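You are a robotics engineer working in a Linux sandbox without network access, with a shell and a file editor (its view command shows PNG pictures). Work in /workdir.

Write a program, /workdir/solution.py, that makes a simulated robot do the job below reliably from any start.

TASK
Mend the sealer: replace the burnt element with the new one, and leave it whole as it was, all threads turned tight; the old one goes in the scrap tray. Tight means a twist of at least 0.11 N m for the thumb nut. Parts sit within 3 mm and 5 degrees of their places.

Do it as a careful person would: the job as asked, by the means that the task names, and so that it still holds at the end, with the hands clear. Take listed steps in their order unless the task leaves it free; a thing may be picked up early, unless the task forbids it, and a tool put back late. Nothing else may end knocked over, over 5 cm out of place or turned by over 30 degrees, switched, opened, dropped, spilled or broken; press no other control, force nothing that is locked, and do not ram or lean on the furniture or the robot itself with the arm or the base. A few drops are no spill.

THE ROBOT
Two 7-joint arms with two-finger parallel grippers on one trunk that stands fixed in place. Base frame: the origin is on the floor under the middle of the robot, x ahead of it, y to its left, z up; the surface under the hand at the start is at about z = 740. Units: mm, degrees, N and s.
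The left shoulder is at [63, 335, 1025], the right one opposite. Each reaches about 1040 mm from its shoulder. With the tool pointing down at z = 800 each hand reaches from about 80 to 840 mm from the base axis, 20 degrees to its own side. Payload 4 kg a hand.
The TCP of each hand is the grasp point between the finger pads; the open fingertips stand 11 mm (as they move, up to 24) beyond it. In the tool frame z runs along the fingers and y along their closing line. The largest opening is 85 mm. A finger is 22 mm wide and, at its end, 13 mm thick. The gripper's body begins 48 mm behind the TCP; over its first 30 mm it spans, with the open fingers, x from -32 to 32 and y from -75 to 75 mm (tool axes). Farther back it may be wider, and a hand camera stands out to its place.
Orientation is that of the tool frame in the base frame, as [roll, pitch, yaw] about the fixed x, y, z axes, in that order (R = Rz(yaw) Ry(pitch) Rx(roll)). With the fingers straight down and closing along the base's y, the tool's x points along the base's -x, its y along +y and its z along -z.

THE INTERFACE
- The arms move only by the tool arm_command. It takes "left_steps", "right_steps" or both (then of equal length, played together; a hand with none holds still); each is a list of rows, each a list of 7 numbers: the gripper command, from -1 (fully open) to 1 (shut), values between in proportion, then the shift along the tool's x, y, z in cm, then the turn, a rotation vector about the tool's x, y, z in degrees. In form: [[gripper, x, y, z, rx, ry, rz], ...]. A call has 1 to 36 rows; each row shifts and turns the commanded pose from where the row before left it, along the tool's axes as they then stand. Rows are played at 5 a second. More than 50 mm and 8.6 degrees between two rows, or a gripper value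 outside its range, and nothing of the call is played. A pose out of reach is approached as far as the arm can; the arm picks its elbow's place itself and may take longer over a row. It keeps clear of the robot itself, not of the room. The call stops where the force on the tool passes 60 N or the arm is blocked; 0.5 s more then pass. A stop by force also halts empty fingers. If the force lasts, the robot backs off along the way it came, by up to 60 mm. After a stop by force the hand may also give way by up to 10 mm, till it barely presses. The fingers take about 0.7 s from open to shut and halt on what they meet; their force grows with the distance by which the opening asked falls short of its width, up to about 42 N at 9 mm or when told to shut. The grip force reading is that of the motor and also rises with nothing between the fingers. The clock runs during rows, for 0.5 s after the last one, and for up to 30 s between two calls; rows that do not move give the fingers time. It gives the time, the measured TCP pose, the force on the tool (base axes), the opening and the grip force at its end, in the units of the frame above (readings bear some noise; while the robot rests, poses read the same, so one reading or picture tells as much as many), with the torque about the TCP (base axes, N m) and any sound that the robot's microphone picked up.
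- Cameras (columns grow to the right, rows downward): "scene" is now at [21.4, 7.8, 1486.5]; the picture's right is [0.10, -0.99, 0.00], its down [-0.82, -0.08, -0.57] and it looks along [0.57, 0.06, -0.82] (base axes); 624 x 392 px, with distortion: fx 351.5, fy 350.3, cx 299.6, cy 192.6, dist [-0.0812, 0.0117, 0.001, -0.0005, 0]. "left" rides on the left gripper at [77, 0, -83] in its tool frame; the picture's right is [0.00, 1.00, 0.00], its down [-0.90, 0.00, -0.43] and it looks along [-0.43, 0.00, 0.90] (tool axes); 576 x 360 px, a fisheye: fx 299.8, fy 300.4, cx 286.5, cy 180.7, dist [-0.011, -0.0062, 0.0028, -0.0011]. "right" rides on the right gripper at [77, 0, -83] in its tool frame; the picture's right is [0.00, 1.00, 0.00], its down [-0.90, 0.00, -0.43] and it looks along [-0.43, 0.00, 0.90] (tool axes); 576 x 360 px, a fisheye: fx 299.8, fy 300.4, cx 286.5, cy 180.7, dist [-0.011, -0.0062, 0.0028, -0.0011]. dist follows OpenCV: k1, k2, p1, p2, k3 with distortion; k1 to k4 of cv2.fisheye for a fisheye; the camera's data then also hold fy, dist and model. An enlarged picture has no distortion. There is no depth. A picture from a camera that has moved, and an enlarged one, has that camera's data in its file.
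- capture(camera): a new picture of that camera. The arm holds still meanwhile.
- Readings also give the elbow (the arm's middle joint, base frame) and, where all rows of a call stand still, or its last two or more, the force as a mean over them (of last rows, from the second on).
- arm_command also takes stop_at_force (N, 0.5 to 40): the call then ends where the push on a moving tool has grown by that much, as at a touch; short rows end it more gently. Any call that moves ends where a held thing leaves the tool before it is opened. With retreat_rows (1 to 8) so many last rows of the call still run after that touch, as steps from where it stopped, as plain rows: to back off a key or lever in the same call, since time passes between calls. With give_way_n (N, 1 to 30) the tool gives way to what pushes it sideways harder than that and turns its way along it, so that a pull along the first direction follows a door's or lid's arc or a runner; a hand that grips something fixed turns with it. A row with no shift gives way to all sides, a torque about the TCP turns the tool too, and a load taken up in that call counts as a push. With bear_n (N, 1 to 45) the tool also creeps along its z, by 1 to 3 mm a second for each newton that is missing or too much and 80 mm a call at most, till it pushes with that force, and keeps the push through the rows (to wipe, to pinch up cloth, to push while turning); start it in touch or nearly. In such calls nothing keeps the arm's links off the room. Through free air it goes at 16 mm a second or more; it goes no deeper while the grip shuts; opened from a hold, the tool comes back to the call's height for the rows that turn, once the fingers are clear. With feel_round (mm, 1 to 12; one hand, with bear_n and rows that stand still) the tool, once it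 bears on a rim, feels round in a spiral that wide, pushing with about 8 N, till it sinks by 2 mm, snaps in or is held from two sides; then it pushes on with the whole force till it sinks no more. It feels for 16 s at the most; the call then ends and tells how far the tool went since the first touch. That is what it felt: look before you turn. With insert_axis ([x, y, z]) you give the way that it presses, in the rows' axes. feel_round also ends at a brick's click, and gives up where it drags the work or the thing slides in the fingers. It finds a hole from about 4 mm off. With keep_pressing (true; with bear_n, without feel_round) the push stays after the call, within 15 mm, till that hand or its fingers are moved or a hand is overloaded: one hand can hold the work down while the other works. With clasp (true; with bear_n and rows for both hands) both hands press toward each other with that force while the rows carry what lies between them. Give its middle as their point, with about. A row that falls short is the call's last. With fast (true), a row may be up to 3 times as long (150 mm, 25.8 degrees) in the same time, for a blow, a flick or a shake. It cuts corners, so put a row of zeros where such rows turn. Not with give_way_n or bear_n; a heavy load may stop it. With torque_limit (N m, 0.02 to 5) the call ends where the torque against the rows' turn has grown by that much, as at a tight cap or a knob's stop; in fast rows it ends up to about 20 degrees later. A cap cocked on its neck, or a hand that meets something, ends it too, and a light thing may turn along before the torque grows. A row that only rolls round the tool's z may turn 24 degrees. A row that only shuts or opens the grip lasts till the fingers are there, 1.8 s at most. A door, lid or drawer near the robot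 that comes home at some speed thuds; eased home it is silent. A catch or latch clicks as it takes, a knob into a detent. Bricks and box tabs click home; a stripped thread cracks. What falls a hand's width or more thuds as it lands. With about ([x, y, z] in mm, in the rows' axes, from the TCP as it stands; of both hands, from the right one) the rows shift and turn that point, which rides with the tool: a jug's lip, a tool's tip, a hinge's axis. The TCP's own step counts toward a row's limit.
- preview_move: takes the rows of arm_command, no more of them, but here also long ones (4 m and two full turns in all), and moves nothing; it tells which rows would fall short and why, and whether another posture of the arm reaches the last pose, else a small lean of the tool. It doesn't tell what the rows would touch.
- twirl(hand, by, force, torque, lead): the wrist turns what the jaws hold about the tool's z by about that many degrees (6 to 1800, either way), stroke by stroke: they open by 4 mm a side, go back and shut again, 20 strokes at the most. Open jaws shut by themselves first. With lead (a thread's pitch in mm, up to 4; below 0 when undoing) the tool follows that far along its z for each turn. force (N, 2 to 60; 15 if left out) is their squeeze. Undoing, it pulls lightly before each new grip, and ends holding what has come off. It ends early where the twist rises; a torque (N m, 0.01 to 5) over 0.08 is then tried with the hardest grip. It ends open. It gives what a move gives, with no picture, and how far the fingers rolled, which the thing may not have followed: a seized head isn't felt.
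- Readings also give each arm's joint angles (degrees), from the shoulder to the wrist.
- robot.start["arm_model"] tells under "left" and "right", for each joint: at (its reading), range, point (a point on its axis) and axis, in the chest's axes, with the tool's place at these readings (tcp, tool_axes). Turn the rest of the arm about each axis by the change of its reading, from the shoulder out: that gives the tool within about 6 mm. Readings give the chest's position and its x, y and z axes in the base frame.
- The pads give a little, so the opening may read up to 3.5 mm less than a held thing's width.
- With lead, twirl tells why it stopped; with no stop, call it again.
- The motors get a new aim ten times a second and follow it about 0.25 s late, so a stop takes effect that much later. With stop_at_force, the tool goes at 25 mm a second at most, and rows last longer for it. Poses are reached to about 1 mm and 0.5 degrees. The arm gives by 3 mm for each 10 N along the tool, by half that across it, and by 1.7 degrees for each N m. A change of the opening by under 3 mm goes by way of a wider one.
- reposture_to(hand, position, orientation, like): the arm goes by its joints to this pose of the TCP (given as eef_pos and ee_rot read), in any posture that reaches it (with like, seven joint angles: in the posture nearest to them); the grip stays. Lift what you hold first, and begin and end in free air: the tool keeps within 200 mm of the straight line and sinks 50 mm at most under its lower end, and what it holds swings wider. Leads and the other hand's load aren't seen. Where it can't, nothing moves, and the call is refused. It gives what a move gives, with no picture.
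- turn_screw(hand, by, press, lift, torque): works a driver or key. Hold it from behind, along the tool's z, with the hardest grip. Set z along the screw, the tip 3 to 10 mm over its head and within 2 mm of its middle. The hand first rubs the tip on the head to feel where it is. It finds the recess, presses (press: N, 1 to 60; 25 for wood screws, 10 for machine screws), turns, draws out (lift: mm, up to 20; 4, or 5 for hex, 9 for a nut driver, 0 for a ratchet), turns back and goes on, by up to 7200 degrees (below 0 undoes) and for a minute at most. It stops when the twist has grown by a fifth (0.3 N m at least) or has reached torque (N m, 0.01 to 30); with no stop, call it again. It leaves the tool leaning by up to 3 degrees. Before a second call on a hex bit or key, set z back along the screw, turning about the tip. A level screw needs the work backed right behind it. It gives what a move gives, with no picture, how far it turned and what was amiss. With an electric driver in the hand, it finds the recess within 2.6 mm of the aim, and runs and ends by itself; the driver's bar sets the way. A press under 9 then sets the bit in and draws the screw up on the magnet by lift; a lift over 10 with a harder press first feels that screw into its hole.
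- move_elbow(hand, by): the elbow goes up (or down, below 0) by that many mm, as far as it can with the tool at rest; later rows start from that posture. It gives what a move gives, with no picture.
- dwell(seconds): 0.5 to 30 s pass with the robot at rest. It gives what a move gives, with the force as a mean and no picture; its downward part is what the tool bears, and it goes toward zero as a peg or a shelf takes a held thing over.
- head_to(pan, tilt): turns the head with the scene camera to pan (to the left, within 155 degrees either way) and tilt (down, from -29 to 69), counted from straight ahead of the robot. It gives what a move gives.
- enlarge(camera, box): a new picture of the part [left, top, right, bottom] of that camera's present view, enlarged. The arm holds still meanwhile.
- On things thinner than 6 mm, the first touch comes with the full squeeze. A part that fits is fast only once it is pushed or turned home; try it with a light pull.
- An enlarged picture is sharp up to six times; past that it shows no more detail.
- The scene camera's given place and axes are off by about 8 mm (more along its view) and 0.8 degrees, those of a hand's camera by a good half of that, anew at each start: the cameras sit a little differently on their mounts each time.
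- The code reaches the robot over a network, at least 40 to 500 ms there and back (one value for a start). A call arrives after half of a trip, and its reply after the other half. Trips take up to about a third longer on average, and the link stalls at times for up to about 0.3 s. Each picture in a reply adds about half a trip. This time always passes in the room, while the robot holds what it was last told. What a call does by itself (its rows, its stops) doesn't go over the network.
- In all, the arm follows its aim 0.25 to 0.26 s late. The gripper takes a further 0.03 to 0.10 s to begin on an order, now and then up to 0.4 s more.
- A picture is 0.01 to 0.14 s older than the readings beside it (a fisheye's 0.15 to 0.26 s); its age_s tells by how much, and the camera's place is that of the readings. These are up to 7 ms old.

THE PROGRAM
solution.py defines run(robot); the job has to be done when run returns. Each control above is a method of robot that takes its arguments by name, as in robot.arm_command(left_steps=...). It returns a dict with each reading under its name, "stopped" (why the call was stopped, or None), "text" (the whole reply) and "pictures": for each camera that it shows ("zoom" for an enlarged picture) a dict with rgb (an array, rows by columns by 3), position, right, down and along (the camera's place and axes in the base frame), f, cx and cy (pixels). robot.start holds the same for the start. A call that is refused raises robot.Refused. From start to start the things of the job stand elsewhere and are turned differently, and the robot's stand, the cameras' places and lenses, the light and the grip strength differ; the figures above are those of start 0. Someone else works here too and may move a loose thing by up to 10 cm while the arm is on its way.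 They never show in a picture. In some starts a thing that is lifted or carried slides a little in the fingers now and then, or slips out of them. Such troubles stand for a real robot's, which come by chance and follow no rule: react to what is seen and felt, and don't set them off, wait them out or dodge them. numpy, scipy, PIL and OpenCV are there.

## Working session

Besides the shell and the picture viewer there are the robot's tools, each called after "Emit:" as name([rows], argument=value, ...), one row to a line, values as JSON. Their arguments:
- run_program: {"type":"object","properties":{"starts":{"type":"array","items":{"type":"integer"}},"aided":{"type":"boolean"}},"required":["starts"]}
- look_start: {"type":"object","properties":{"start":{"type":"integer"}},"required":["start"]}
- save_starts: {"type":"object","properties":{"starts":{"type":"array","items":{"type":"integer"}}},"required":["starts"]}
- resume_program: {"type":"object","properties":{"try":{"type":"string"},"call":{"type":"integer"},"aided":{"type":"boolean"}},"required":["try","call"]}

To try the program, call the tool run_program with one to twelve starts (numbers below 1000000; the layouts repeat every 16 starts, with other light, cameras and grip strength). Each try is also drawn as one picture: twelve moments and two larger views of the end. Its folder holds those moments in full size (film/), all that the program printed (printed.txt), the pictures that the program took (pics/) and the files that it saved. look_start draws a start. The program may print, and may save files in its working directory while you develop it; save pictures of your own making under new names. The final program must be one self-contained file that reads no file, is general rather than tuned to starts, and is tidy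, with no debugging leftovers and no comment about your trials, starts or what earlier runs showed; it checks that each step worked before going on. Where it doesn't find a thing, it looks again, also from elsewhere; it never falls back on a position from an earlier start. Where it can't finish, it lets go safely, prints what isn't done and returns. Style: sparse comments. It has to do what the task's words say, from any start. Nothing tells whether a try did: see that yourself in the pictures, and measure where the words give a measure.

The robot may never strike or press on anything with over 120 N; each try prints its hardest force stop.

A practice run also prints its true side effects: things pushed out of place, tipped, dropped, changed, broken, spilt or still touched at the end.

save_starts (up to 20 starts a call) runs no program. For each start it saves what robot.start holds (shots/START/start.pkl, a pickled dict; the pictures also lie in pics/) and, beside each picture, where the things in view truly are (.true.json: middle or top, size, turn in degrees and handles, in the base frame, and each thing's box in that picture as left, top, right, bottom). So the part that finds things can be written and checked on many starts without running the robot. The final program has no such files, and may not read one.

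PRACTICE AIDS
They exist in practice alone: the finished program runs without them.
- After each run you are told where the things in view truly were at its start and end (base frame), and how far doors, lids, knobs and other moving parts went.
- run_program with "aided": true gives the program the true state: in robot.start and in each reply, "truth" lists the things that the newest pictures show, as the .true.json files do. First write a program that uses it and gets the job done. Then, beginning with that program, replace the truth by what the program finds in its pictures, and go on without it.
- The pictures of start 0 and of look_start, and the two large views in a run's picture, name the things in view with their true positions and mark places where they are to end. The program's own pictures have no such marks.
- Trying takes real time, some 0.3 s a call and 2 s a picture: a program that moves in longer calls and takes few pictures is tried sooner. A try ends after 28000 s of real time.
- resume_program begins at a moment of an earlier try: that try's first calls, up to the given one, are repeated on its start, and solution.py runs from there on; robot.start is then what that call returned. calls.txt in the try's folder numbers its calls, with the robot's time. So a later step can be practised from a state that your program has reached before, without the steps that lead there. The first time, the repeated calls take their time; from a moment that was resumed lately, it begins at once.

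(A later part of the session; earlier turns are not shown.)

Emit:
run_program(starts=[2,12,11,3,8,9,14,6,13,15,10], aided=true)

```text
start 2: the program ran to its end; ended at 204 s after 95 calls; force stops 0; side effects: none; picture: runs/018_start2/film.png
truly, at the start (base frame, mm): new element middle [285.0, 125.0, 756.0], turned -90.0 degrees; element cover middle [472.0, -60.0, 805.0], turned -90.0 degrees; thumb nut middle [484.0, 44.0, 818.0], turned -90.0 degrees; cover clip middle [459.0, -10.0, 810.0], turned -90.0 degrees; thumb nut middle [484.0, -164.0, 818.0], turned -90.0 degrees; cover clip middle [459.0, -110.0, 810.0], turned -90.0 degrees; burnt element middle [484.0, -60.0, 808.0], turned -90.0 degrees; scrap tray top [285.0, -205.0, 744.0], turned -90.0 degrees; scrap tray middle [285.0, -205.0, 752.0], turned -90.0 degrees
truly, at the end (base frame, mm): new element middle [382.0, -199.0, 742.0], turned 89.0 degrees; element cover middle [472.0, -60.0, 805.0], turned -90.0 degrees; thumb nut middle [484.0, 44.0, 818.0], turned -90.0 degrees; cover clip middle [459.0, -10.0, 810.0], turned -90.0 degrees; thumb nut middle [484.0, -164.0, 818.0], turned -90.0 degrees; cover clip middle [459.0, -110.0, 810.0], turned -90.0 degrees; burnt element middle [484.0, -60.0, 808.0], turned -90.0 degrees; scrap tray top [285.0, -205.0, 744.0], turned -90.0 degrees; hardboard flange middle [325.0, 440.0, 761.0], turned -90.0 degrees; chopstick bundle middle [374.0, -458.0, 752.0], turned -89.0 degrees; chopstick bundle middle [383.0, -514.0, 752.0], turned -91.0 degrees; chopstick bundle middle [374.0, -574.0, 752.0], turned -90.0 degrees; chopstick bundle middle [385.0, -628.0, 752.0], turned -91.0 degrees
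no spill

start 12: the program ran to its end; ended at 628 s after 270 calls; force stops 0; side effects: none; picture: runs/018_start12/film.png
truly, at the start (base frame, mm): new element middle [435.0, 175.0, 756.0], turned -90.0 degrees; element cover middle [622.0, -10.0, 805.0], turned -90.0 degrees; thumb nut middle [634.0, 94.0, 818.0], turned -90.0 degrees; cover clip middle [609.0, 40.0, 810.0], turned -90.0 degrees; thumb nut middle [634.0, -114.0, 818.0], turned -90.0 degrees; cover clip middle [609.0, -60.0, 810.0], turned -90.0 degrees; burnt element middle [634.0, -10.0, 808.0], turned -90.0 degrees; scrap tray top [435.0, -155.0, 744.0], turned -90.0 degrees; scrap tray middle [435.0, -155.0, 752.0], turned -90.0 degrees
truly, at the end (base frame, mm): new element middle [535.0, -170.0, 742.0], turned -90.0 degrees; element cover middle [622.0, -10.0, 805.0], turned -90.0 degrees; thumb nut middle [634.0, 94.0, 818.0], turned -90.0 degrees; cover clip middle [609.0, 40.0, 810.0], turned -90.0 degrees; thumb nut middle [634.0, -114.0, 818.0], turned -90.0 degrees; cover clip middle [609.0, -60.0, 810.0], turned -90.0 degrees; burnt element middle [634.0, -10.0, 808.0], turned -90.0 degrees; scrap tray top [435.0, -155.0, 744.0], turned -90.0 degrees
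169 seize the new element is not where it was
233 seize the new element is not where it was
319 seize the new element is not where it was
426 seize the new element is not where it was
no spill

start 11: the program ran to its end; ended at 215 s after 93 calls; force stops 0; side effects: none; picture: runs/018_start11/film.png
truly, at the start (base frame, mm): new element middle [385.0, 125.0, 756.0], turned -90.0 degrees; element cover middle [572.0, -60.0, 805.0], turned -90.0 degrees; thumb nut middle [584.0, 44.0, 818.0], turned -90.0 degrees; cover clip middle [559.0, -10.0, 810.0], turned -90.0 degrees; thumb nut middle [584.0, -164.0, 818.0], turned -90.0 degrees; cover clip middle [559.0, -110.0, 810.0], turned -90.0 degrees; burnt element middle [584.0, -60.0, 808.0], turned -90.0 degrees; scrap tray top [385.0, -205.0, 744.0], turned -90.0 degrees; scrap tray middle [385.0, -205.0, 752.0], turned -90.0 degrees
truly, at the end (base frame, mm): new element middle [403.0, 15.0, 742.0], turned 21.0 degrees; element cover middle [572.0, -60.0, 805.0], turned -90.0 degrees; thumb nut middle [584.0, 44.0, 818.0], turned -90.0 degrees; cover clip middle [559.0, -10.0, 810.0], turned -90.0 degrees; thumb nut middle [584.0, -164.0, 818.0], turned -90.0 degrees; cover clip middle [559.0, -110.0, 810.0], turned -90.0 degrees; burnt element middle [584.0, -60.0, 808.0], turned -90.0 degrees; scrap tray top [385.0, -205.0, 744.0], turned -90.0 degrees; scrap tray middle [385.0, -205.0, 752.0], turned -90.0 degrees; leaflet middle [776.0, -13.0, 873.0], turned -108.0 degrees; hardboard flange middle [425.0, 440.0, 761.0], turned -90.0 degrees; brake collar middle [575.0, 405.0, 748.0], turned -90.0 degrees
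215 seize the fingers met something near the new element
CRASH Retry('the fingers met something near the new element')

start 3: the program ran to its end; ended at 669 s after 342 calls; force stops 0; side effects: none; picture: runs/018_start3/film.png
truly, at the start (base frame, mm): new element middle [435.0, 225.0, 756.0], turned -90.0 degrees; element cover middle [622.0, 40.0, 805.0], turned -90.0 degrees; thumb nut middle [634.0, 144.0, 818.0], turned -90.0 degrees; cover clip middle [609.0, 90.0, 810.0], turned -90.0 degrees; thumb nut middle [634.0, -64.0, 818.0], turned -90.0 degrees; cover clip middle [609.0, -10.0, 810.0], turned -90.0 degrees; burnt element middle [634.0, 40.0, 808.0], turned -90.0 degrees; scrap tray top [435.0, -105.0, 744.0], turned -90.0 degrees; scrap tray middle [435.0, -105.0, 752.0], turned -90.0 degrees
truly, at the end (base frame, mm): new element middle [435.0, 225.0, 756.0], turned -90.0 degrees; element cover middle [522.0, 200.0, 747.0], turned 90.0 degrees; thumb nut middle [634.0, 144.0, 818.0], turned -90.0 degrees; cover clip middle [526.0, 90.0, 749.0], turned -91.0 degrees; thumb nut middle [634.0, -64.0, 818.0], turned -90.0 degrees; cover clip middle [524.0, -10.0, 749.0], turned -90.0 degrees; burnt element middle [634.0, 40.0, 808.0], turned -90.0 degrees; scrap tray top [434.0, -105.0, 744.0], turned -90.0 degrees; scrap tray middle [434.0, -105.0, 752.0], turned -90.0 degrees; leaflet middle [789.0, -42.0, 873.0], turned -86.0 degrees
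324 seize the cover is not where it was
390 move_aside no way to take hold of the cover
436 move_aside no way to take hold of the cover
481 move_aside no way to take hold of the cover
527 move_aside no way to take hold of the cover
572 move_aside no way to take hold of the cover
619 move_aside no way to take hold of the cover
665 move_aside no way to take hold of the cover
CRASH GiveUp('no way to take hold of the cover')

start 8: the program ran to its end; ended at 2116 s after 852 calls; force stops 0; side effects: none; picture: runs/018_start8/film.png
truly, at the start (base frame, mm): new element middle [335.0, 125.0, 756.0], turned -90.0 degrees; element cover middle [522.0, -60.0, 805.0], turned -90.0 degrees; thumb nut middle [534.0, 44.0, 818.0], turned -90.0 degrees; cover clip middle [509.0, -10.0, 810.0], turned -90.0 degrees; thumb nut middle [534.0, -164.0, 818.0], turned -90.0 degrees; cover clip middle [509.0, -110.0, 810.0], turned -90.0 degrees; burnt element middle [534.0, -60.0, 808.0], turned -90.0 degrees; scrap tray top [335.0, -205.0, 744.0], turned -90.0 degrees; scrap tray middle [335.0, -205.0, 752.0], turned -90.0 degrees
truly, at the end (base frame, mm): new element middle [335.0, 125.0, 756.0], turned -90.0 degrees; element cover middle [491.0, -326.0, 763.0], turned -89.0 degrees; thumb nut middle [534.0, 44.0, 818.0], turned -90.0 degrees; cover clip middle [425.0, -11.0, 749.0], turned -90.0 degrees; thumb nut middle [534.0, -164.0, 818.0], turned -90.0 degrees; cover clip middle [423.0, -110.0, 749.0], turned -90.0 degrees; burnt element middle [534.0, -60.0, 808.0], turned -90.0 degrees; scrap tray top [330.0, -193.0, 744.0], turned -93.0 degrees; scrap tray middle [330.0, -193.0, 752.0], turned -93.0 degrees; hardboard flange middle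 [375.0, 440.0, 761.0], turned -90.0 degrees; leaflet middle [688.0, -113.0, 873.0], turned -87.0 degrees
317 put_down no room to set the cover down
326 put_down no room to set the cover down
332 put_down no room to set the cover down
339 put_down no room to set the cover down
537 turn_over the other hand does not reach the cover
872 turn_over the other hand does not reach the cover
1232 park the cover was not found
1434 park the cover was not found
1680 park the cover was not found
1902 park the cover was not found
2090 turn_over the other hand does not reach the cover
CRASH GiveUp('the other hand does not reach the cover')

start 9: the program ran to its end; ended at 574 s after 273 calls; force stops 0; side effects: none; picture: runs/018_start9/film.png
truly, at the start (base frame, mm): new element middle [285.0, 125.0, 756.0], turned -90.0 degrees; element cover middle [472.0, -60.0, 805.0], turned -90.0 degrees; thumb nut middle [484.0, 44.0, 818.0], turned -90.0 degrees; cover clip middle [459.0, -10.0, 810.0], turned -90.0 degrees; thumb nut middle [484.0, -164.0, 818.0], turned -90.0 degrees; cover clip middle [459.0, -110.0, 810.0], turned -90.0 degrees; burnt element middle [484.0, -60.0, 808.0], turned -90.0 degrees; scrap tray top [285.0, -205.0, 744.0], turned -90.0 degrees; scrap tray middle [285.0, -205.0, 752.0], turned -90.0 degrees
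truly, at the end (base frame, mm): new element middle [285.0, 126.0, 756.0], turned -90.0 degrees; element cover middle [472.0, -60.0, 805.0], turned -90.0 degrees; thumb nut middle [484.0, 44.0, 818.0], turned -90.0 degrees; cover clip middle [374.0, -11.0, 749.0], turned -90.0 degrees; thumb nut middle [484.0, -164.0, 818.0], turned -90.0 degrees; cover clip middle [374.0, -110.0, 749.0], turned -90.0 degrees; burnt element middle [484.0, -60.0, 808.0], turned -90.0 degrees; scrap tray top [285.0, -205.0, 744.0], turned -90.0 degrees; hardboard flange middle [325.0, 440.0, 761.0], turned -90.0 degrees; chopstick bundle middle [374.0, -458.0, 752.0], turned -89.0 degrees; chopstick bundle middle [383.0, -514.0, 752.0], turned -91.0 degrees; chopstick bundle middle [374.0, -574.0, 752.0], turned -90.0 degrees; chopstick bundle middle [385.0, -628.0, 752.0], turned -91.0 degrees
284 turn_over the other hand does not reach the cover

start 14: the program ran to its end; ended at 1437 s after 687 calls; force stops 0; side effects: none; picture: runs/018_start14/film.png
truly, at the start (base frame, mm): new element middle [385.0, 275.0, 756.0], turned -90.0 degrees; element cover middle [572.0, 90.0, 805.0], turned -90.0 degrees; thumb nut middle [584.0, 194.0, 818.0], turned -90.0 degrees; cover clip middle [559.0, 140.0, 810.0], turned -90.0 degrees; thumb nut middle [584.0, -14.0, 818.0], turned -90.0 degrees; cover clip middle [559.0, 40.0, 810.0], turned -90.0 degrees; burnt element middle [584.0, 90.0, 808.0], turned -90.0 degrees; scrap tray top [385.0, -55.0, 744.0], turned -90.0 degrees; scrap tray middle [385.0, -55.0, 752.0], turned -90.0 degrees; chopstick bundle middle [474.0, -308.0, 752.0], turned -89.0 degrees
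truly, at the end (base frame, mm): new element middle [585.0, 89.0, 808.0], turned -90.0 degrees; element cover middle [573.0, 89.0, 805.0], turned -90.0 degrees; thumb nut middle [584.0, 194.0, 818.0], turned 164.0 degrees; cover clip middle [559.0, 140.0, 810.0], turned -90.0 degrees; thumb nut middle [584.0, -14.0, 818.0], turned -56.0 degrees; cover clip middle [559.0, 40.0, 810.0], turned -90.0 degrees; burnt element middle [384.0, -55.0, 746.0], turned -89.0 degrees; scrap tray top [385.0, -55.0, 744.0], turned -90.0 degrees; clear pack middle [435.0, -650.0, 818.0], turned -90.0 degrees; hardboard flange middle [425.0, 590.0, 761.0], turned -90.0 degrees
The sealer is mended.

start 6: the program ran to its end; ended at 1051 s after 418 calls; force stops 0; side effects: none; picture: runs/018_start6/film.png
truly, at the start (base frame, mm): new element middle [335.0, 225.0, 756.0], turned -90.0 degrees; element cover middle [522.0, 40.0, 805.0], turned -90.0 degrees; thumb nut middle [534.0, 144.0, 818.0], turned -90.0 degrees; cover clip middle [509.0, 90.0, 810.0], turned -90.0 degrees; thumb nut middle [534.0, -64.0, 818.0], turned -90.0 degrees; cover clip middle [509.0, -10.0, 810.0], turned -90.0 degrees; burnt element middle [534.0, 40.0, 808.0], turned -90.0 degrees; scrap tray top [335.0, -105.0, 744.0], turned -90.0 degrees; scrap tray middle [335.0, -105.0, 752.0], turned -90.0 degrees; chopstick bundle middle [424.0, -358.0, 752.0], turned -89.0 degrees; leaflet middle [776.0, -7.0, 873.0], turned -102.0 degrees
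truly, at the end (base frame, mm): new element middle [335.0, 225.0, 756.0], turned -90.0 degrees; element cover middle [403.0, 199.0, 747.0], turned -90.0 degrees; thumb nut middle [375.0, 79.0, 747.0], turned -121.0 degrees; cover clip middle [424.0, 89.0, 749.0], turned -90.0 degrees; thumb nut middle [425.0, -61.0, 747.0], turned 44.0 degrees; cover clip middle [467.0, -150.0, 749.0], turned -138.0 degrees; burnt element middle [521.0, 23.0, 800.0], turned -90.0 degrees; scrap tray top [335.0, -105.0, 744.0], turned -90.0 degrees; hardboard flange middle [375.0, 540.0, 761.0], turned -90.0 degrees; clear pack middle [385.0, -700.0, 818.0], turned -90.0 degrees; chopstick bundle middle [424.0, -474.0, 752.0], turned -90.0 degrees; chopstick bundle middle [435.0, -528.0, 752.0], turned -91.0 degrees
inject cover clip
173 put_down the cover clip slipped out
306 lift the cover slipped out
inject burnt element
811 over_tray the burnt element slipped out
846 scrap no way to take hold of the burnt element
867 scrap no way to take hold of the burnt element
914 scrap no way to take hold of the burnt element
937 scrap no way to take hold of the burnt element
971 scrap no way to take hold of the burnt element
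1006 scrap no way to take hold of the burnt element
1040 scrap no way to take hold of the burnt element
Stopped: no way to take hold of the burnt element. Not done: put the burnt element in the tray; lay in the new element; tighten a nut; tighten a nut; put on the cover; press on a clip; press on a clip; check the sealer.

start 13: the program ran to its end; ended at 445 s after 209 calls; force stops 0; side effects: none; picture: runs/018_start13/film.png
truly, at the start (base frame, mm): new element middle [435.0, 125.0, 756.0], turned -90.0 degrees; element cover middle [622.0, -60.0, 805.0], turned -90.0 degrees; thumb nut middle [634.0, 44.0, 818.0], turned -90.0 degrees; cover clip middle [609.0, -10.0, 810.0], turned -90.0 degrees; thumb nut middle [634.0, -164.0, 818.0], turned -90.0 degrees; cover clip middle [609.0, -110.0, 810.0], turned -90.0 degrees; burnt element middle [634.0, -60.0, 808.0], turned -90.0 degrees; scrap tray top [435.0, -205.0, 744.0], turned -90.0 degrees
truly, at the end (base frame, mm): new element middle [435.0, 125.0, 756.0], turned -90.0 degrees; element cover middle [622.0, -60.0, 805.0], turned -90.0 degrees; thumb nut middle [634.0, 44.0, 818.0], turned -90.0 degrees; cover clip middle [524.0, -8.0, 749.0], turned -90.0 degrees; thumb nut middle [634.0, -164.0, 818.0], turned -90.0 degrees; cover clip middle [540.0, -73.0, 748.0], turned -135.0 degrees; burnt element middle [634.0, -60.0, 808.0], turned -90.0 degrees; scrap tray top [435.0, -205.0, 744.0], turned -90.0 degrees
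inject cover clip
127 put_down the cover clip slipped out
inject cover clip
191 put_down the cover clip slipped out
222 move_aside no way to take hold of the cover clip
247 move_aside no way to take hold of the cover clip
290 move_aside no way to take hold of the cover clip
310 move_aside no way to take hold of the cover clip
366 move_aside no way to take hold of the cover clip
415 move_aside no way to take hold of the cover clip
435 move_aside no way to take hold of the cover clip
Stopped: no way to take hold of the cover clip. Not done: take off a clip; take off the cover; take off a nut; take off a nut; put the burnt element in the tray; lay in the new element; tighten a nut; tighten a nut; put on the cover; press on a clip; press on a clip; check the sealer.

start 15: the program ran to its end; ended at 881 s after 341 calls; force stops 0; side effects: none; picture: runs/018_start15/film.png
truly, at the start (base frame, mm): new element middle [435.0, 225.0, 756.0], turned -90.0 degrees; element cover middle [622.0, 40.0, 805.0], turned -90.0 degrees; thumb nut middle [634.0, 144.0, 818.0], turned -90.0 degrees; cover clip middle [609.0, 90.0, 810.0], turned -90.0 degrees; thumb nut middle [634.0, -64.0, 818.0], turned -90.0 degrees; cover clip middle [609.0, -10.0, 810.0], turned -90.0 degrees; burnt element middle [634.0, 40.0, 808.0], turned -90.0 degrees; scrap tray top [435.0, -105.0, 744.0], turned -90.0 degrees; scrap tray middle [435.0, -105.0, 752.0], turned -90.0 degrees
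truly, at the end (base frame, mm): new element middle [435.0, 225.0, 756.0], turned -90.0 degrees; element cover middle [573.0, -219.0, 747.0], turned -90.0 degrees; thumb nut middle [669.0, 107.0, 749.0], turned 1.0 degrees; cover clip middle [522.0, 90.0, 749.0], turned -90.0 degrees; thumb nut middle [525.0, -59.0, 747.0], turned -39.0 degrees; cover clip middle [523.0, -9.0, 749.0], turned -90.0 degrees; burnt element middle [635.0, 40.0, 808.0], turned -90.0 degrees; scrap tray top [435.0, -105.0, 744.0], turned -90.0 degrees
inject thumb nut
602 put_down the thumb nut slipped out
721 move_aside no way to take hold of the thumb nut
744 move_aside no way to take hold of the thumb nut
777 move_aside no way to take hold of the thumb nut
797 move_aside no way to take hold of the thumb nut
819 move_aside no way to take hold of the thumb nut
847 move_aside no way to take hold of the thumb nut
870 move_aside no way to take hold of the thumb nut
Stopped: no way to take hold of the thumb nut. Not done: take off a nut; put the burnt element in the tray; lay in the new element; tighten a nut; tighten a nut; put on the cover; press on a clip; press on a clip; check the sealer.

start 10: the program ran to its end; ended at 888 s after 352 calls; force stops 0; side effects: none; picture: runs/018_start10/film.png
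truly, at the start (base frame, mm): new element middle [335.0, 175.0, 756.0], turned -90.0 degrees; element cover middle [522.0, -10.0, 805.0], turned -90.0 degrees; thumb nut middle [534.0, 94.0, 818.0], turned -90.0 degrees; cover clip middle [509.0, 40.0, 810.0], turned -90.0 degrees; thumb nut middle [534.0, -114.0, 818.0], turned -90.0 degrees; cover clip middle [509.0, -60.0, 810.0], turned -90.0 degrees; burnt element middle [534.0, -10.0, 808.0], turned -90.0 degrees; scrap tray top [335.0, -155.0, 744.0], turned -90.0 degrees; scrap tray middle [335.0, -155.0, 752.0], turned -90.0 degrees
truly, at the end (base frame, mm): new element middle [335.0, 175.0, 756.0], turned -90.0 degrees; element cover middle [472.0, -270.0, 747.0], turned -90.0 degrees; thumb nut middle [510.0, 109.0, 807.0], turned 0.0 degrees; cover clip middle [424.0, 40.0, 749.0], turned -90.0 degrees; thumb nut middle [428.0, -110.0, 747.0], turned -20.0 degrees; cover clip middle [424.0, -60.0, 749.0], turned -90.0 degrees; burnt element middle [534.0, -10.0, 808.0], turned -90.0 degrees; scrap tray top [335.0, -155.0, 744.0], turned -90.0 degrees; hardboard flange middle [375.0, 490.0, 761.0], turned -90.0 degrees; chopstick bundle middle [424.0, -524.0, 752.0], turned -90.0 degrees; clear pack middle [385.0, -750.0, 818.0], turned -90.0 degrees; chopstick bundle middle [433.0, -464.0, 752.0], turned -91.0 degrees
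inject thumb nut
638 put_down the thumb nut slipped out
669 move_aside no way to take hold of the thumb nut
692 move_aside no way to take hold of the thumb nut
750 move_aside no way to take hold of the thumb nut
772 move_aside no way to take hold of the thumb nut
795 move_aside no way to take hold of the thumb nut
854 move_aside no way to take hold of the thumb nut
877 move_aside no way to take hold of the thumb nut
Stopped: no way to take hold of the thumb nut. Not done: take off a nut; put the burnt element in the tray; lay in the new element; tighten a nut; tighten a nut; put on the cover; press on a clip; press on a clip; check the sealer.
```

```bash
cd /workdir && wc -l src/*.py && cat src/10_geometry.py src/20_models.py
```

```text
  161 src/10_geometry.py
  111 src/20_models.py
  283 src/30_vision.py
  162 src/40_hand.py
  315 src/50_job.py
  528 src/60_steps.py
 1560 total
"""Mend the sealer: strip it, swap the burnt element for the new one and build it up again."""
import contextlib
import functools

import cv2
import numpy as np
from scipy.spatial import cKDTree
from scipy.spatial.transform import Rotation as Rot

# ---------------------------------------------------------------- geometry (mm, degrees, 4x4 poses)

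inv = np.linalg.inv
norm = np.linalg.norm
UP = np.array([0.0, 0.0, 1.0])
DOWN = np.diag([-1.0, 1.0, -1.0, 1.0])


def pose(place=(0, 0, 0), axes=np.eye(3)):
    T = np.eye(4)
    T[:3, :3], T[:3, 3] = axes, place
    return T


def shift(x=0, y=0, z=0):
    return pose((x, y, z))


def turn(x=0, y=0, z=0):
    return pose(axes=Rot.from_rotvec([x, y, z], degrees=True).as_matrix())


def nudge(d):
    return shift(*d[:3]) @ turn(*d[3:])


def down(yaw, lean=0):
    """Fingers down. At yaw 0 the hand camera is on the robot's side; a positive lean raises it."""
    return turn(z=yaw) @ DOWN @ turn(y=lean)


def placed(T, place):
    return pose(place, T[:3, :3])


def raised(T, height):
    return shift(z=height) @ T


def swung(T, axis, to):
    """T turned about its own origin by the least angle that brings the axis to the given direction."""
    return pose(T[:3, 3], Rot.align_vectors([to], [axis])[0].as_matrix() @ T[:3, :3])


def plumb(tool):
    return swung(tool, tool[:3, 2], -UP)


def apart(A, B):
    return norm(A[:2, 3] - B[:2, 3])


def apply(T, points):
    return np.asarray(points, float) @ T[:3, :3].T + T[:3, 3]


def heading(v):
    return np.degrees(np.arctan2(v[1], v[0]))


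def between(a, b):
    return np.degrees(np.arccos(np.clip(np.dot(a, b) / norm(a) / norm(b), -1, 1)))


def grid(*spans, step):
    axes = [np.linspace(a, b, int(np.ceil((b - a) / step)) + 1) for a, b in spans]
    return np.stack(np.meshgrid(*axes, indexing='ij'), -1).reshape(-1, len(spans))


def solid(xs, ys, zs, radius=0.0):
    """A box, or with a radius an upright cylinder: (pose, half sizes, radius)."""
    spans = np.array([xs, ys, zs], float)
    return shift(*spans.mean(1)), np.abs(spans[:, 1] - spans[:, 0]) / 2, radius


def moved(T, solids):
    return [(T @ M, half, radius) for M, half, radius in solids]


def skin(solids, step):
    points = []
    for M, half, radius in solids:
        cloud = grid(*zip(-half, half), step=step)
        if radius:
            cloud[:, :2] *= radius / np.maximum(norm(cloud[:, :2], axis=1), radius)[:, None]
        points.append(apply(M, cloud[distance([(np.eye(4), half, radius)], cloud) > -1e-3]))
    return np.vstack(points)


def distance(solids, points):
    """Signed distance from each point to the nearest solid."""
    best = np.full(np.shape(points)[:-1], 1e3)
    for M, half, radius in solids:
        q = np.abs(apply(inv(M), points)) - half
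        a, b, c = q[..., 0] + radius, q[..., 1] + radius, q[..., 2]
        side = np.hypot(np.maximum(a, 0), np.maximum(b, 0)) + np.minimum(np.maximum(a, b), 0) - radius
        d = np.hypot(np.maximum(side, 0), np.maximum(c, 0)) + np.minimum(np.maximum(side, c), 0)
        best = np.minimum(best, d)
    return best


# An edge sample is a row: point, tangent, the normals of its two faces, and its sort.
SHARP, OUTLINE, BLANK = 0, 1, 2


def line(a, b, first, second, step, sort=SHARP):
    a, b = np.array(a, float), np.array(b, float)
    n = max(2, int(norm(b - a) / step))
    return np.array([[*(a + (b - a) * (k + 0.5) / n), *((b - a) / norm(b - a)), *first, *second, sort]
                     for k in range(n)])


def box_edges(xs, ys, zs, step=8):
    spans, rows = (xs, ys, zs), []
    for k in range(3):
        i, j = (k + 1) % 3, (k + 2) % 3
        for u in (0, 1):
            for v in (0, 1):
                ends = np.zeros((2, 3))
                ends[:, k], ends[:, i], ends[:, j] = spans[k], spans[i][u], spans[j][v]
                length = norm(ends[1] - ends[0])
                if length > 5:
                    normals = np.eye(3)[i] * (2 * u - 1), np.eye(3)[j] * (2 * v - 1)
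                    rows.append(line(*ends, *normals, min(step, length / 12)))
    return np.vstack(rows)


def lathe_edges(profile, count=32):
    """Edges of a round body; the profile (radius, height) runs from the bottom face to the top face."""
    profile, rows = np.array(profile, float), []
    run = np.diff(profile, axis=0)
    normals = np.vstack([[0, -1], run[:, ::-1] * [1, -1] / norm(run, axis=1)[:, None], [0, 1]])
    spin = lambda rz, a: [rz[0] * np.cos(a), rz[0] * np.sin(a), rz[1]]
    for a in np.arange(count) * 2 * np.pi / count:
        for k, point in enumerate(profile):
            sort = OUTLINE if normals[k] @ normals[k + 1] > 0.5 else SHARP
            rows.append([*spin(point, a), -np.sin(a), np.cos(a), 0, *spin(normals[k], a), *spin(normals[k + 1], a), sort])
        for k in np.flatnonzero(run[:, 0] == 0):
            faces = spin((1, 0), a - np.pi / count), spin((1, 0), a + np.pi / count)
            rows += list(line(spin(profile[k], a), spin(profile[k + 1], a), *faces, 1.6, OUTLINE))
    return np.array(rows)


def ring_edges(x, y, z, radius, sort=SHARP):
    """A circle on a part's top (z > 0) or bottom face."""
    face = UP * np.sign(z)
    return np.array([[x + radius * np.cos(a), y + radius * np.sin(a), z, -np.sin(a), np.cos(a), 0, *face, *face, sort]
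                     for a in np.arange(20) * np.pi / 10])


def moved_edges(T, edges):
    return np.hstack([apply(T, edges[:, :3]), *(edges[:, k:k + 3] @ T[:3, :3].T for k in (3, 6, 9)), edges[:, 12:]])


# ---------------------------------------------------------------- models

class Kind:
    """A sort of thing. Its origin is its middle; long things lie along y.

    Probes are (points, colours, +1 or -1): where these colours are or are not to be seen.
    The sheen holds the colours that its shiny faces may take on besides.
    """

    def __init__(self, solids, edges, probes, width=0, depth=0, sheen=('pale',), small=False):
        self.solids, self.edges, self.probes, self.sheen = solids, edges, probes, sheen
        self.width, self.depth, self.small = width, depth, small
        self.outline = skin(solids, 20) if edges is None else edges[:, :3]
        self.colours = probes[0][1]


def dots(xs, ys, z):
    return np.array([[x, y, z] for x in xs for y in ys], float)


def bar_probes(half_width, half_length, z, colours):
    along = np.linspace(4 - half_length, half_length - 4, 14)
    across = np.array([-0.7, 0, 0.7]) * half_width
    return [(dots(across, along, z), colours, 1),
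            (dots([-half_width - 5, half_width + 5], along, z), colours, -1),
            (dots(across, [-half_length - 4, half_length + 4], z), colours, -1),
            (dots(across[::2], [2 - half_length, half_length - 2], z), colours, 1)]


def small_kind(profile, marks, colour):
    ball = grid((-1, 1), (-1, 1), (-1, 1), step=1)
    ball = ball / np.maximum(norm(ball, axis=1), 1)[:, None]
    radius = max(r for r, _ in profile)
    solids = [solid((-r, r), (-r, r), (z, top), r) for (r, z), (s, top) in zip(profile, profile[1:]) if r >= s]
    probes = [(ball * 6.5, (colour,), 1), (ball * 6.5, (colour, 'pale'), 1), (ball[ball.any(1)] * 16, (colour,), -1)]
    return Kind(solids, np.vstack([lathe_edges(profile), *marks]), probes, 2 * radius, 5.3, small=True)


def element_kind(colours):
    size = (-7, 7), (-113, 113), (-2, 2)
    holes = [ring_edges(0, y, z, 3.5) for y in (-104, 104) for z in (-2, 2)]
    strip = [line((x, -98, z), (x, 98, z), z * UP, z * UP, 8, sort)
             for x in (-3, 3) for z, sort in ((2, SHARP), (-2, BLANK))]
    return Kind([solid(*size)], np.vstack([box_edges(*size), *holes, *strip]), bar_probes(7, 113, 1, colours),
                14, 1.2, ('black',))


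def cover_kind():
    hood, plate = ((-11.5, 11.5), (-78, 78), (-7.5, 7.5)), ((-34.5, -11.5), (-78, 78), (-7.5, -4.5))
    holes = [moved_edges(shift(z=-6), ring_edges(-24.5, y, z, 3.4)) for y in (-50, 50) for z in (-1.5, 1.5)]
    channel = [line((x, -76, z), (x, 76, z), z * UP, z * UP, 8, sort)
               for x in (-8.5, 8.5) for z, sort in ((-7.5, SHARP), (7.5, BLANK))]
    shiny = dots([-31, -22], np.linspace(-70, 70, 8), -4.5), ('pale', 'black', 'brown'), 1
    return Kind([solid(*hood), solid(*plate)], np.vstack([box_edges(*hood), box_edges(*plate), *holes, *channel]),
                bar_probes(11.5, 78, 6, ('orange', 'wood')) + [shiny], 23, 2.3, shiny[1])


NUT = small_kind([(6, -7.5), (6, -3.5), (9.3, -3.5), (9.3, 7.5)],
                 [ring_edges(0, 0, 7.5, 3.2), ring_edges(0, 0, -7.5, 4)], 'gold')
CLIP = small_kind([(8, -9), (8, 7), (7.4, 8.4), (6, 9)],
                  [ring_edges(0, 0, 9, 3.8, BLANK), ring_edges(0, 0, -9, 3.8)], 'black')
OLD, NEW, COVER = element_kind(('brown', 'black')), element_kind(('pale',)), cover_kind()
TRAY = Kind([solid((-45, 45), (-135, 135), (-12, -8))]
            + [solid((40 * s, 46 * s), (-135, 135), (-12, 13)) for s in (-1, 1)]
            + [solid((-45, 45), (130 * s, 136 * s), (-12, 13)) for s in (-1, 1)], None, bar_probes(45, 135, 11, ('red',)))

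# The sealer's frame: origin on the table under the middle of the element, x to its back, y to its lever.
NUT_SEATS = [shift(0, y, 77.5) for y in (-104, 104)]
CLIP_SEATS = [shift(-25, y, 70) for y in (-50, 50)]
ELEMENT_SEAT, COVER_SEAT = shift(0, 0, 68), shift(-0.5, 0, 65.5)
TABLE_HEIGHT = 740
TABLE = solid((-2000, 2000), (-2000, 2000), (-500, 0))
BEHIND = moved(shift(x=60) @ turn(y=20), [solid((0, 200), (-260, 260), (0, 290))])
HOUSING = [solid((-38, 20), (-141, 172), (0, 58)), solid((-52, -38), (-141, 172), (0, 55)),
           solid((-68, -52), (-141, 172), (0, 47)), solid((-18, 18), (143, 172), (58, 92)),
           *moved(shift(0, 144, 90) @ turn(x=-24), [solid((-14, 14), (-3, 24), (-10, 300))]),
           solid((-5.5, 5.5), (-110, 110), (58, 66)),
           *(solid((-2.5, 2.5), (y - 2.5, y + 2.5), (58, 77)) for y in (-104, 104)),
           *(solid((-27.5, -22.5), (y - 2.5, y + 2.5), (58, 75)) for y in (-50, 50))]


def sealer_kind():
    parts = [(COVER_SEAT, COVER)] + [(T, NUT) for T in NUT_SEATS] + [(T, CLIP) for T in CLIP_SEATS]
    probes = [(apply(COVER_SEAT, points), *rest) for points, *rest in COVER.probes[:3]]
    for seats, kind in ((NUT_SEATS, NUT), (CLIP_SEATS, CLIP)):
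        probes.append((np.vstack([apply(T, kind.probes[0][0]) for T in seats]), kind.colours, 1))
    probes.append((dots([-55, -44], np.linspace(-130, 130, 10), 50), ('teal',), 1))
    return Kind(sum((moved(T, kind.solids) for T, kind in parts), moved(ELEMENT_SEAT, OLD.solids)),
                np.vstack([moved_edges(T, kind.edges) for T, kind in parts]), probes)


SEALER = sealer_kind()
CAMERA = shift(77, 0, -83)
TIP = 24


def finger_solids(gap):
    tip = np.sqrt(57.15 ** 2 - (gap / 2 - 5.3) ** 2) - 57.15 + TIP if gap > 50 else TIP
    links = [(11, 13, 20, 0), (14, 21, 38, 20), (20, 34, 58, 38)]
    return [solid((-x, x), (s * gap / 2, s * min(gap / 2 + y, 75)), (tip - far, tip - near))
            for x, y, far, near in links for s in (-1, 1)]


@functools.lru_cache(None)
def hand_points(gap):
    body = [solid((-20, 20), (-68, 68), (-48, -34)), solid((-20, 20), (-75, 75), (-90, -48)),
            solid((-33, 33), (-45, 45), (-90, -48)), solid((33, 97), (-16, 16), (-110, -66)),
            solid((-55, 85), (-44, 44), (-190, -90)), solid((-48, 48), (-48, 48), (-330, -190))]
    return np.vstack([skin(finger_solids(gap)[:2], 4.5), skin(finger_solids(gap)[2:], 8), skin(body, 18)])
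```

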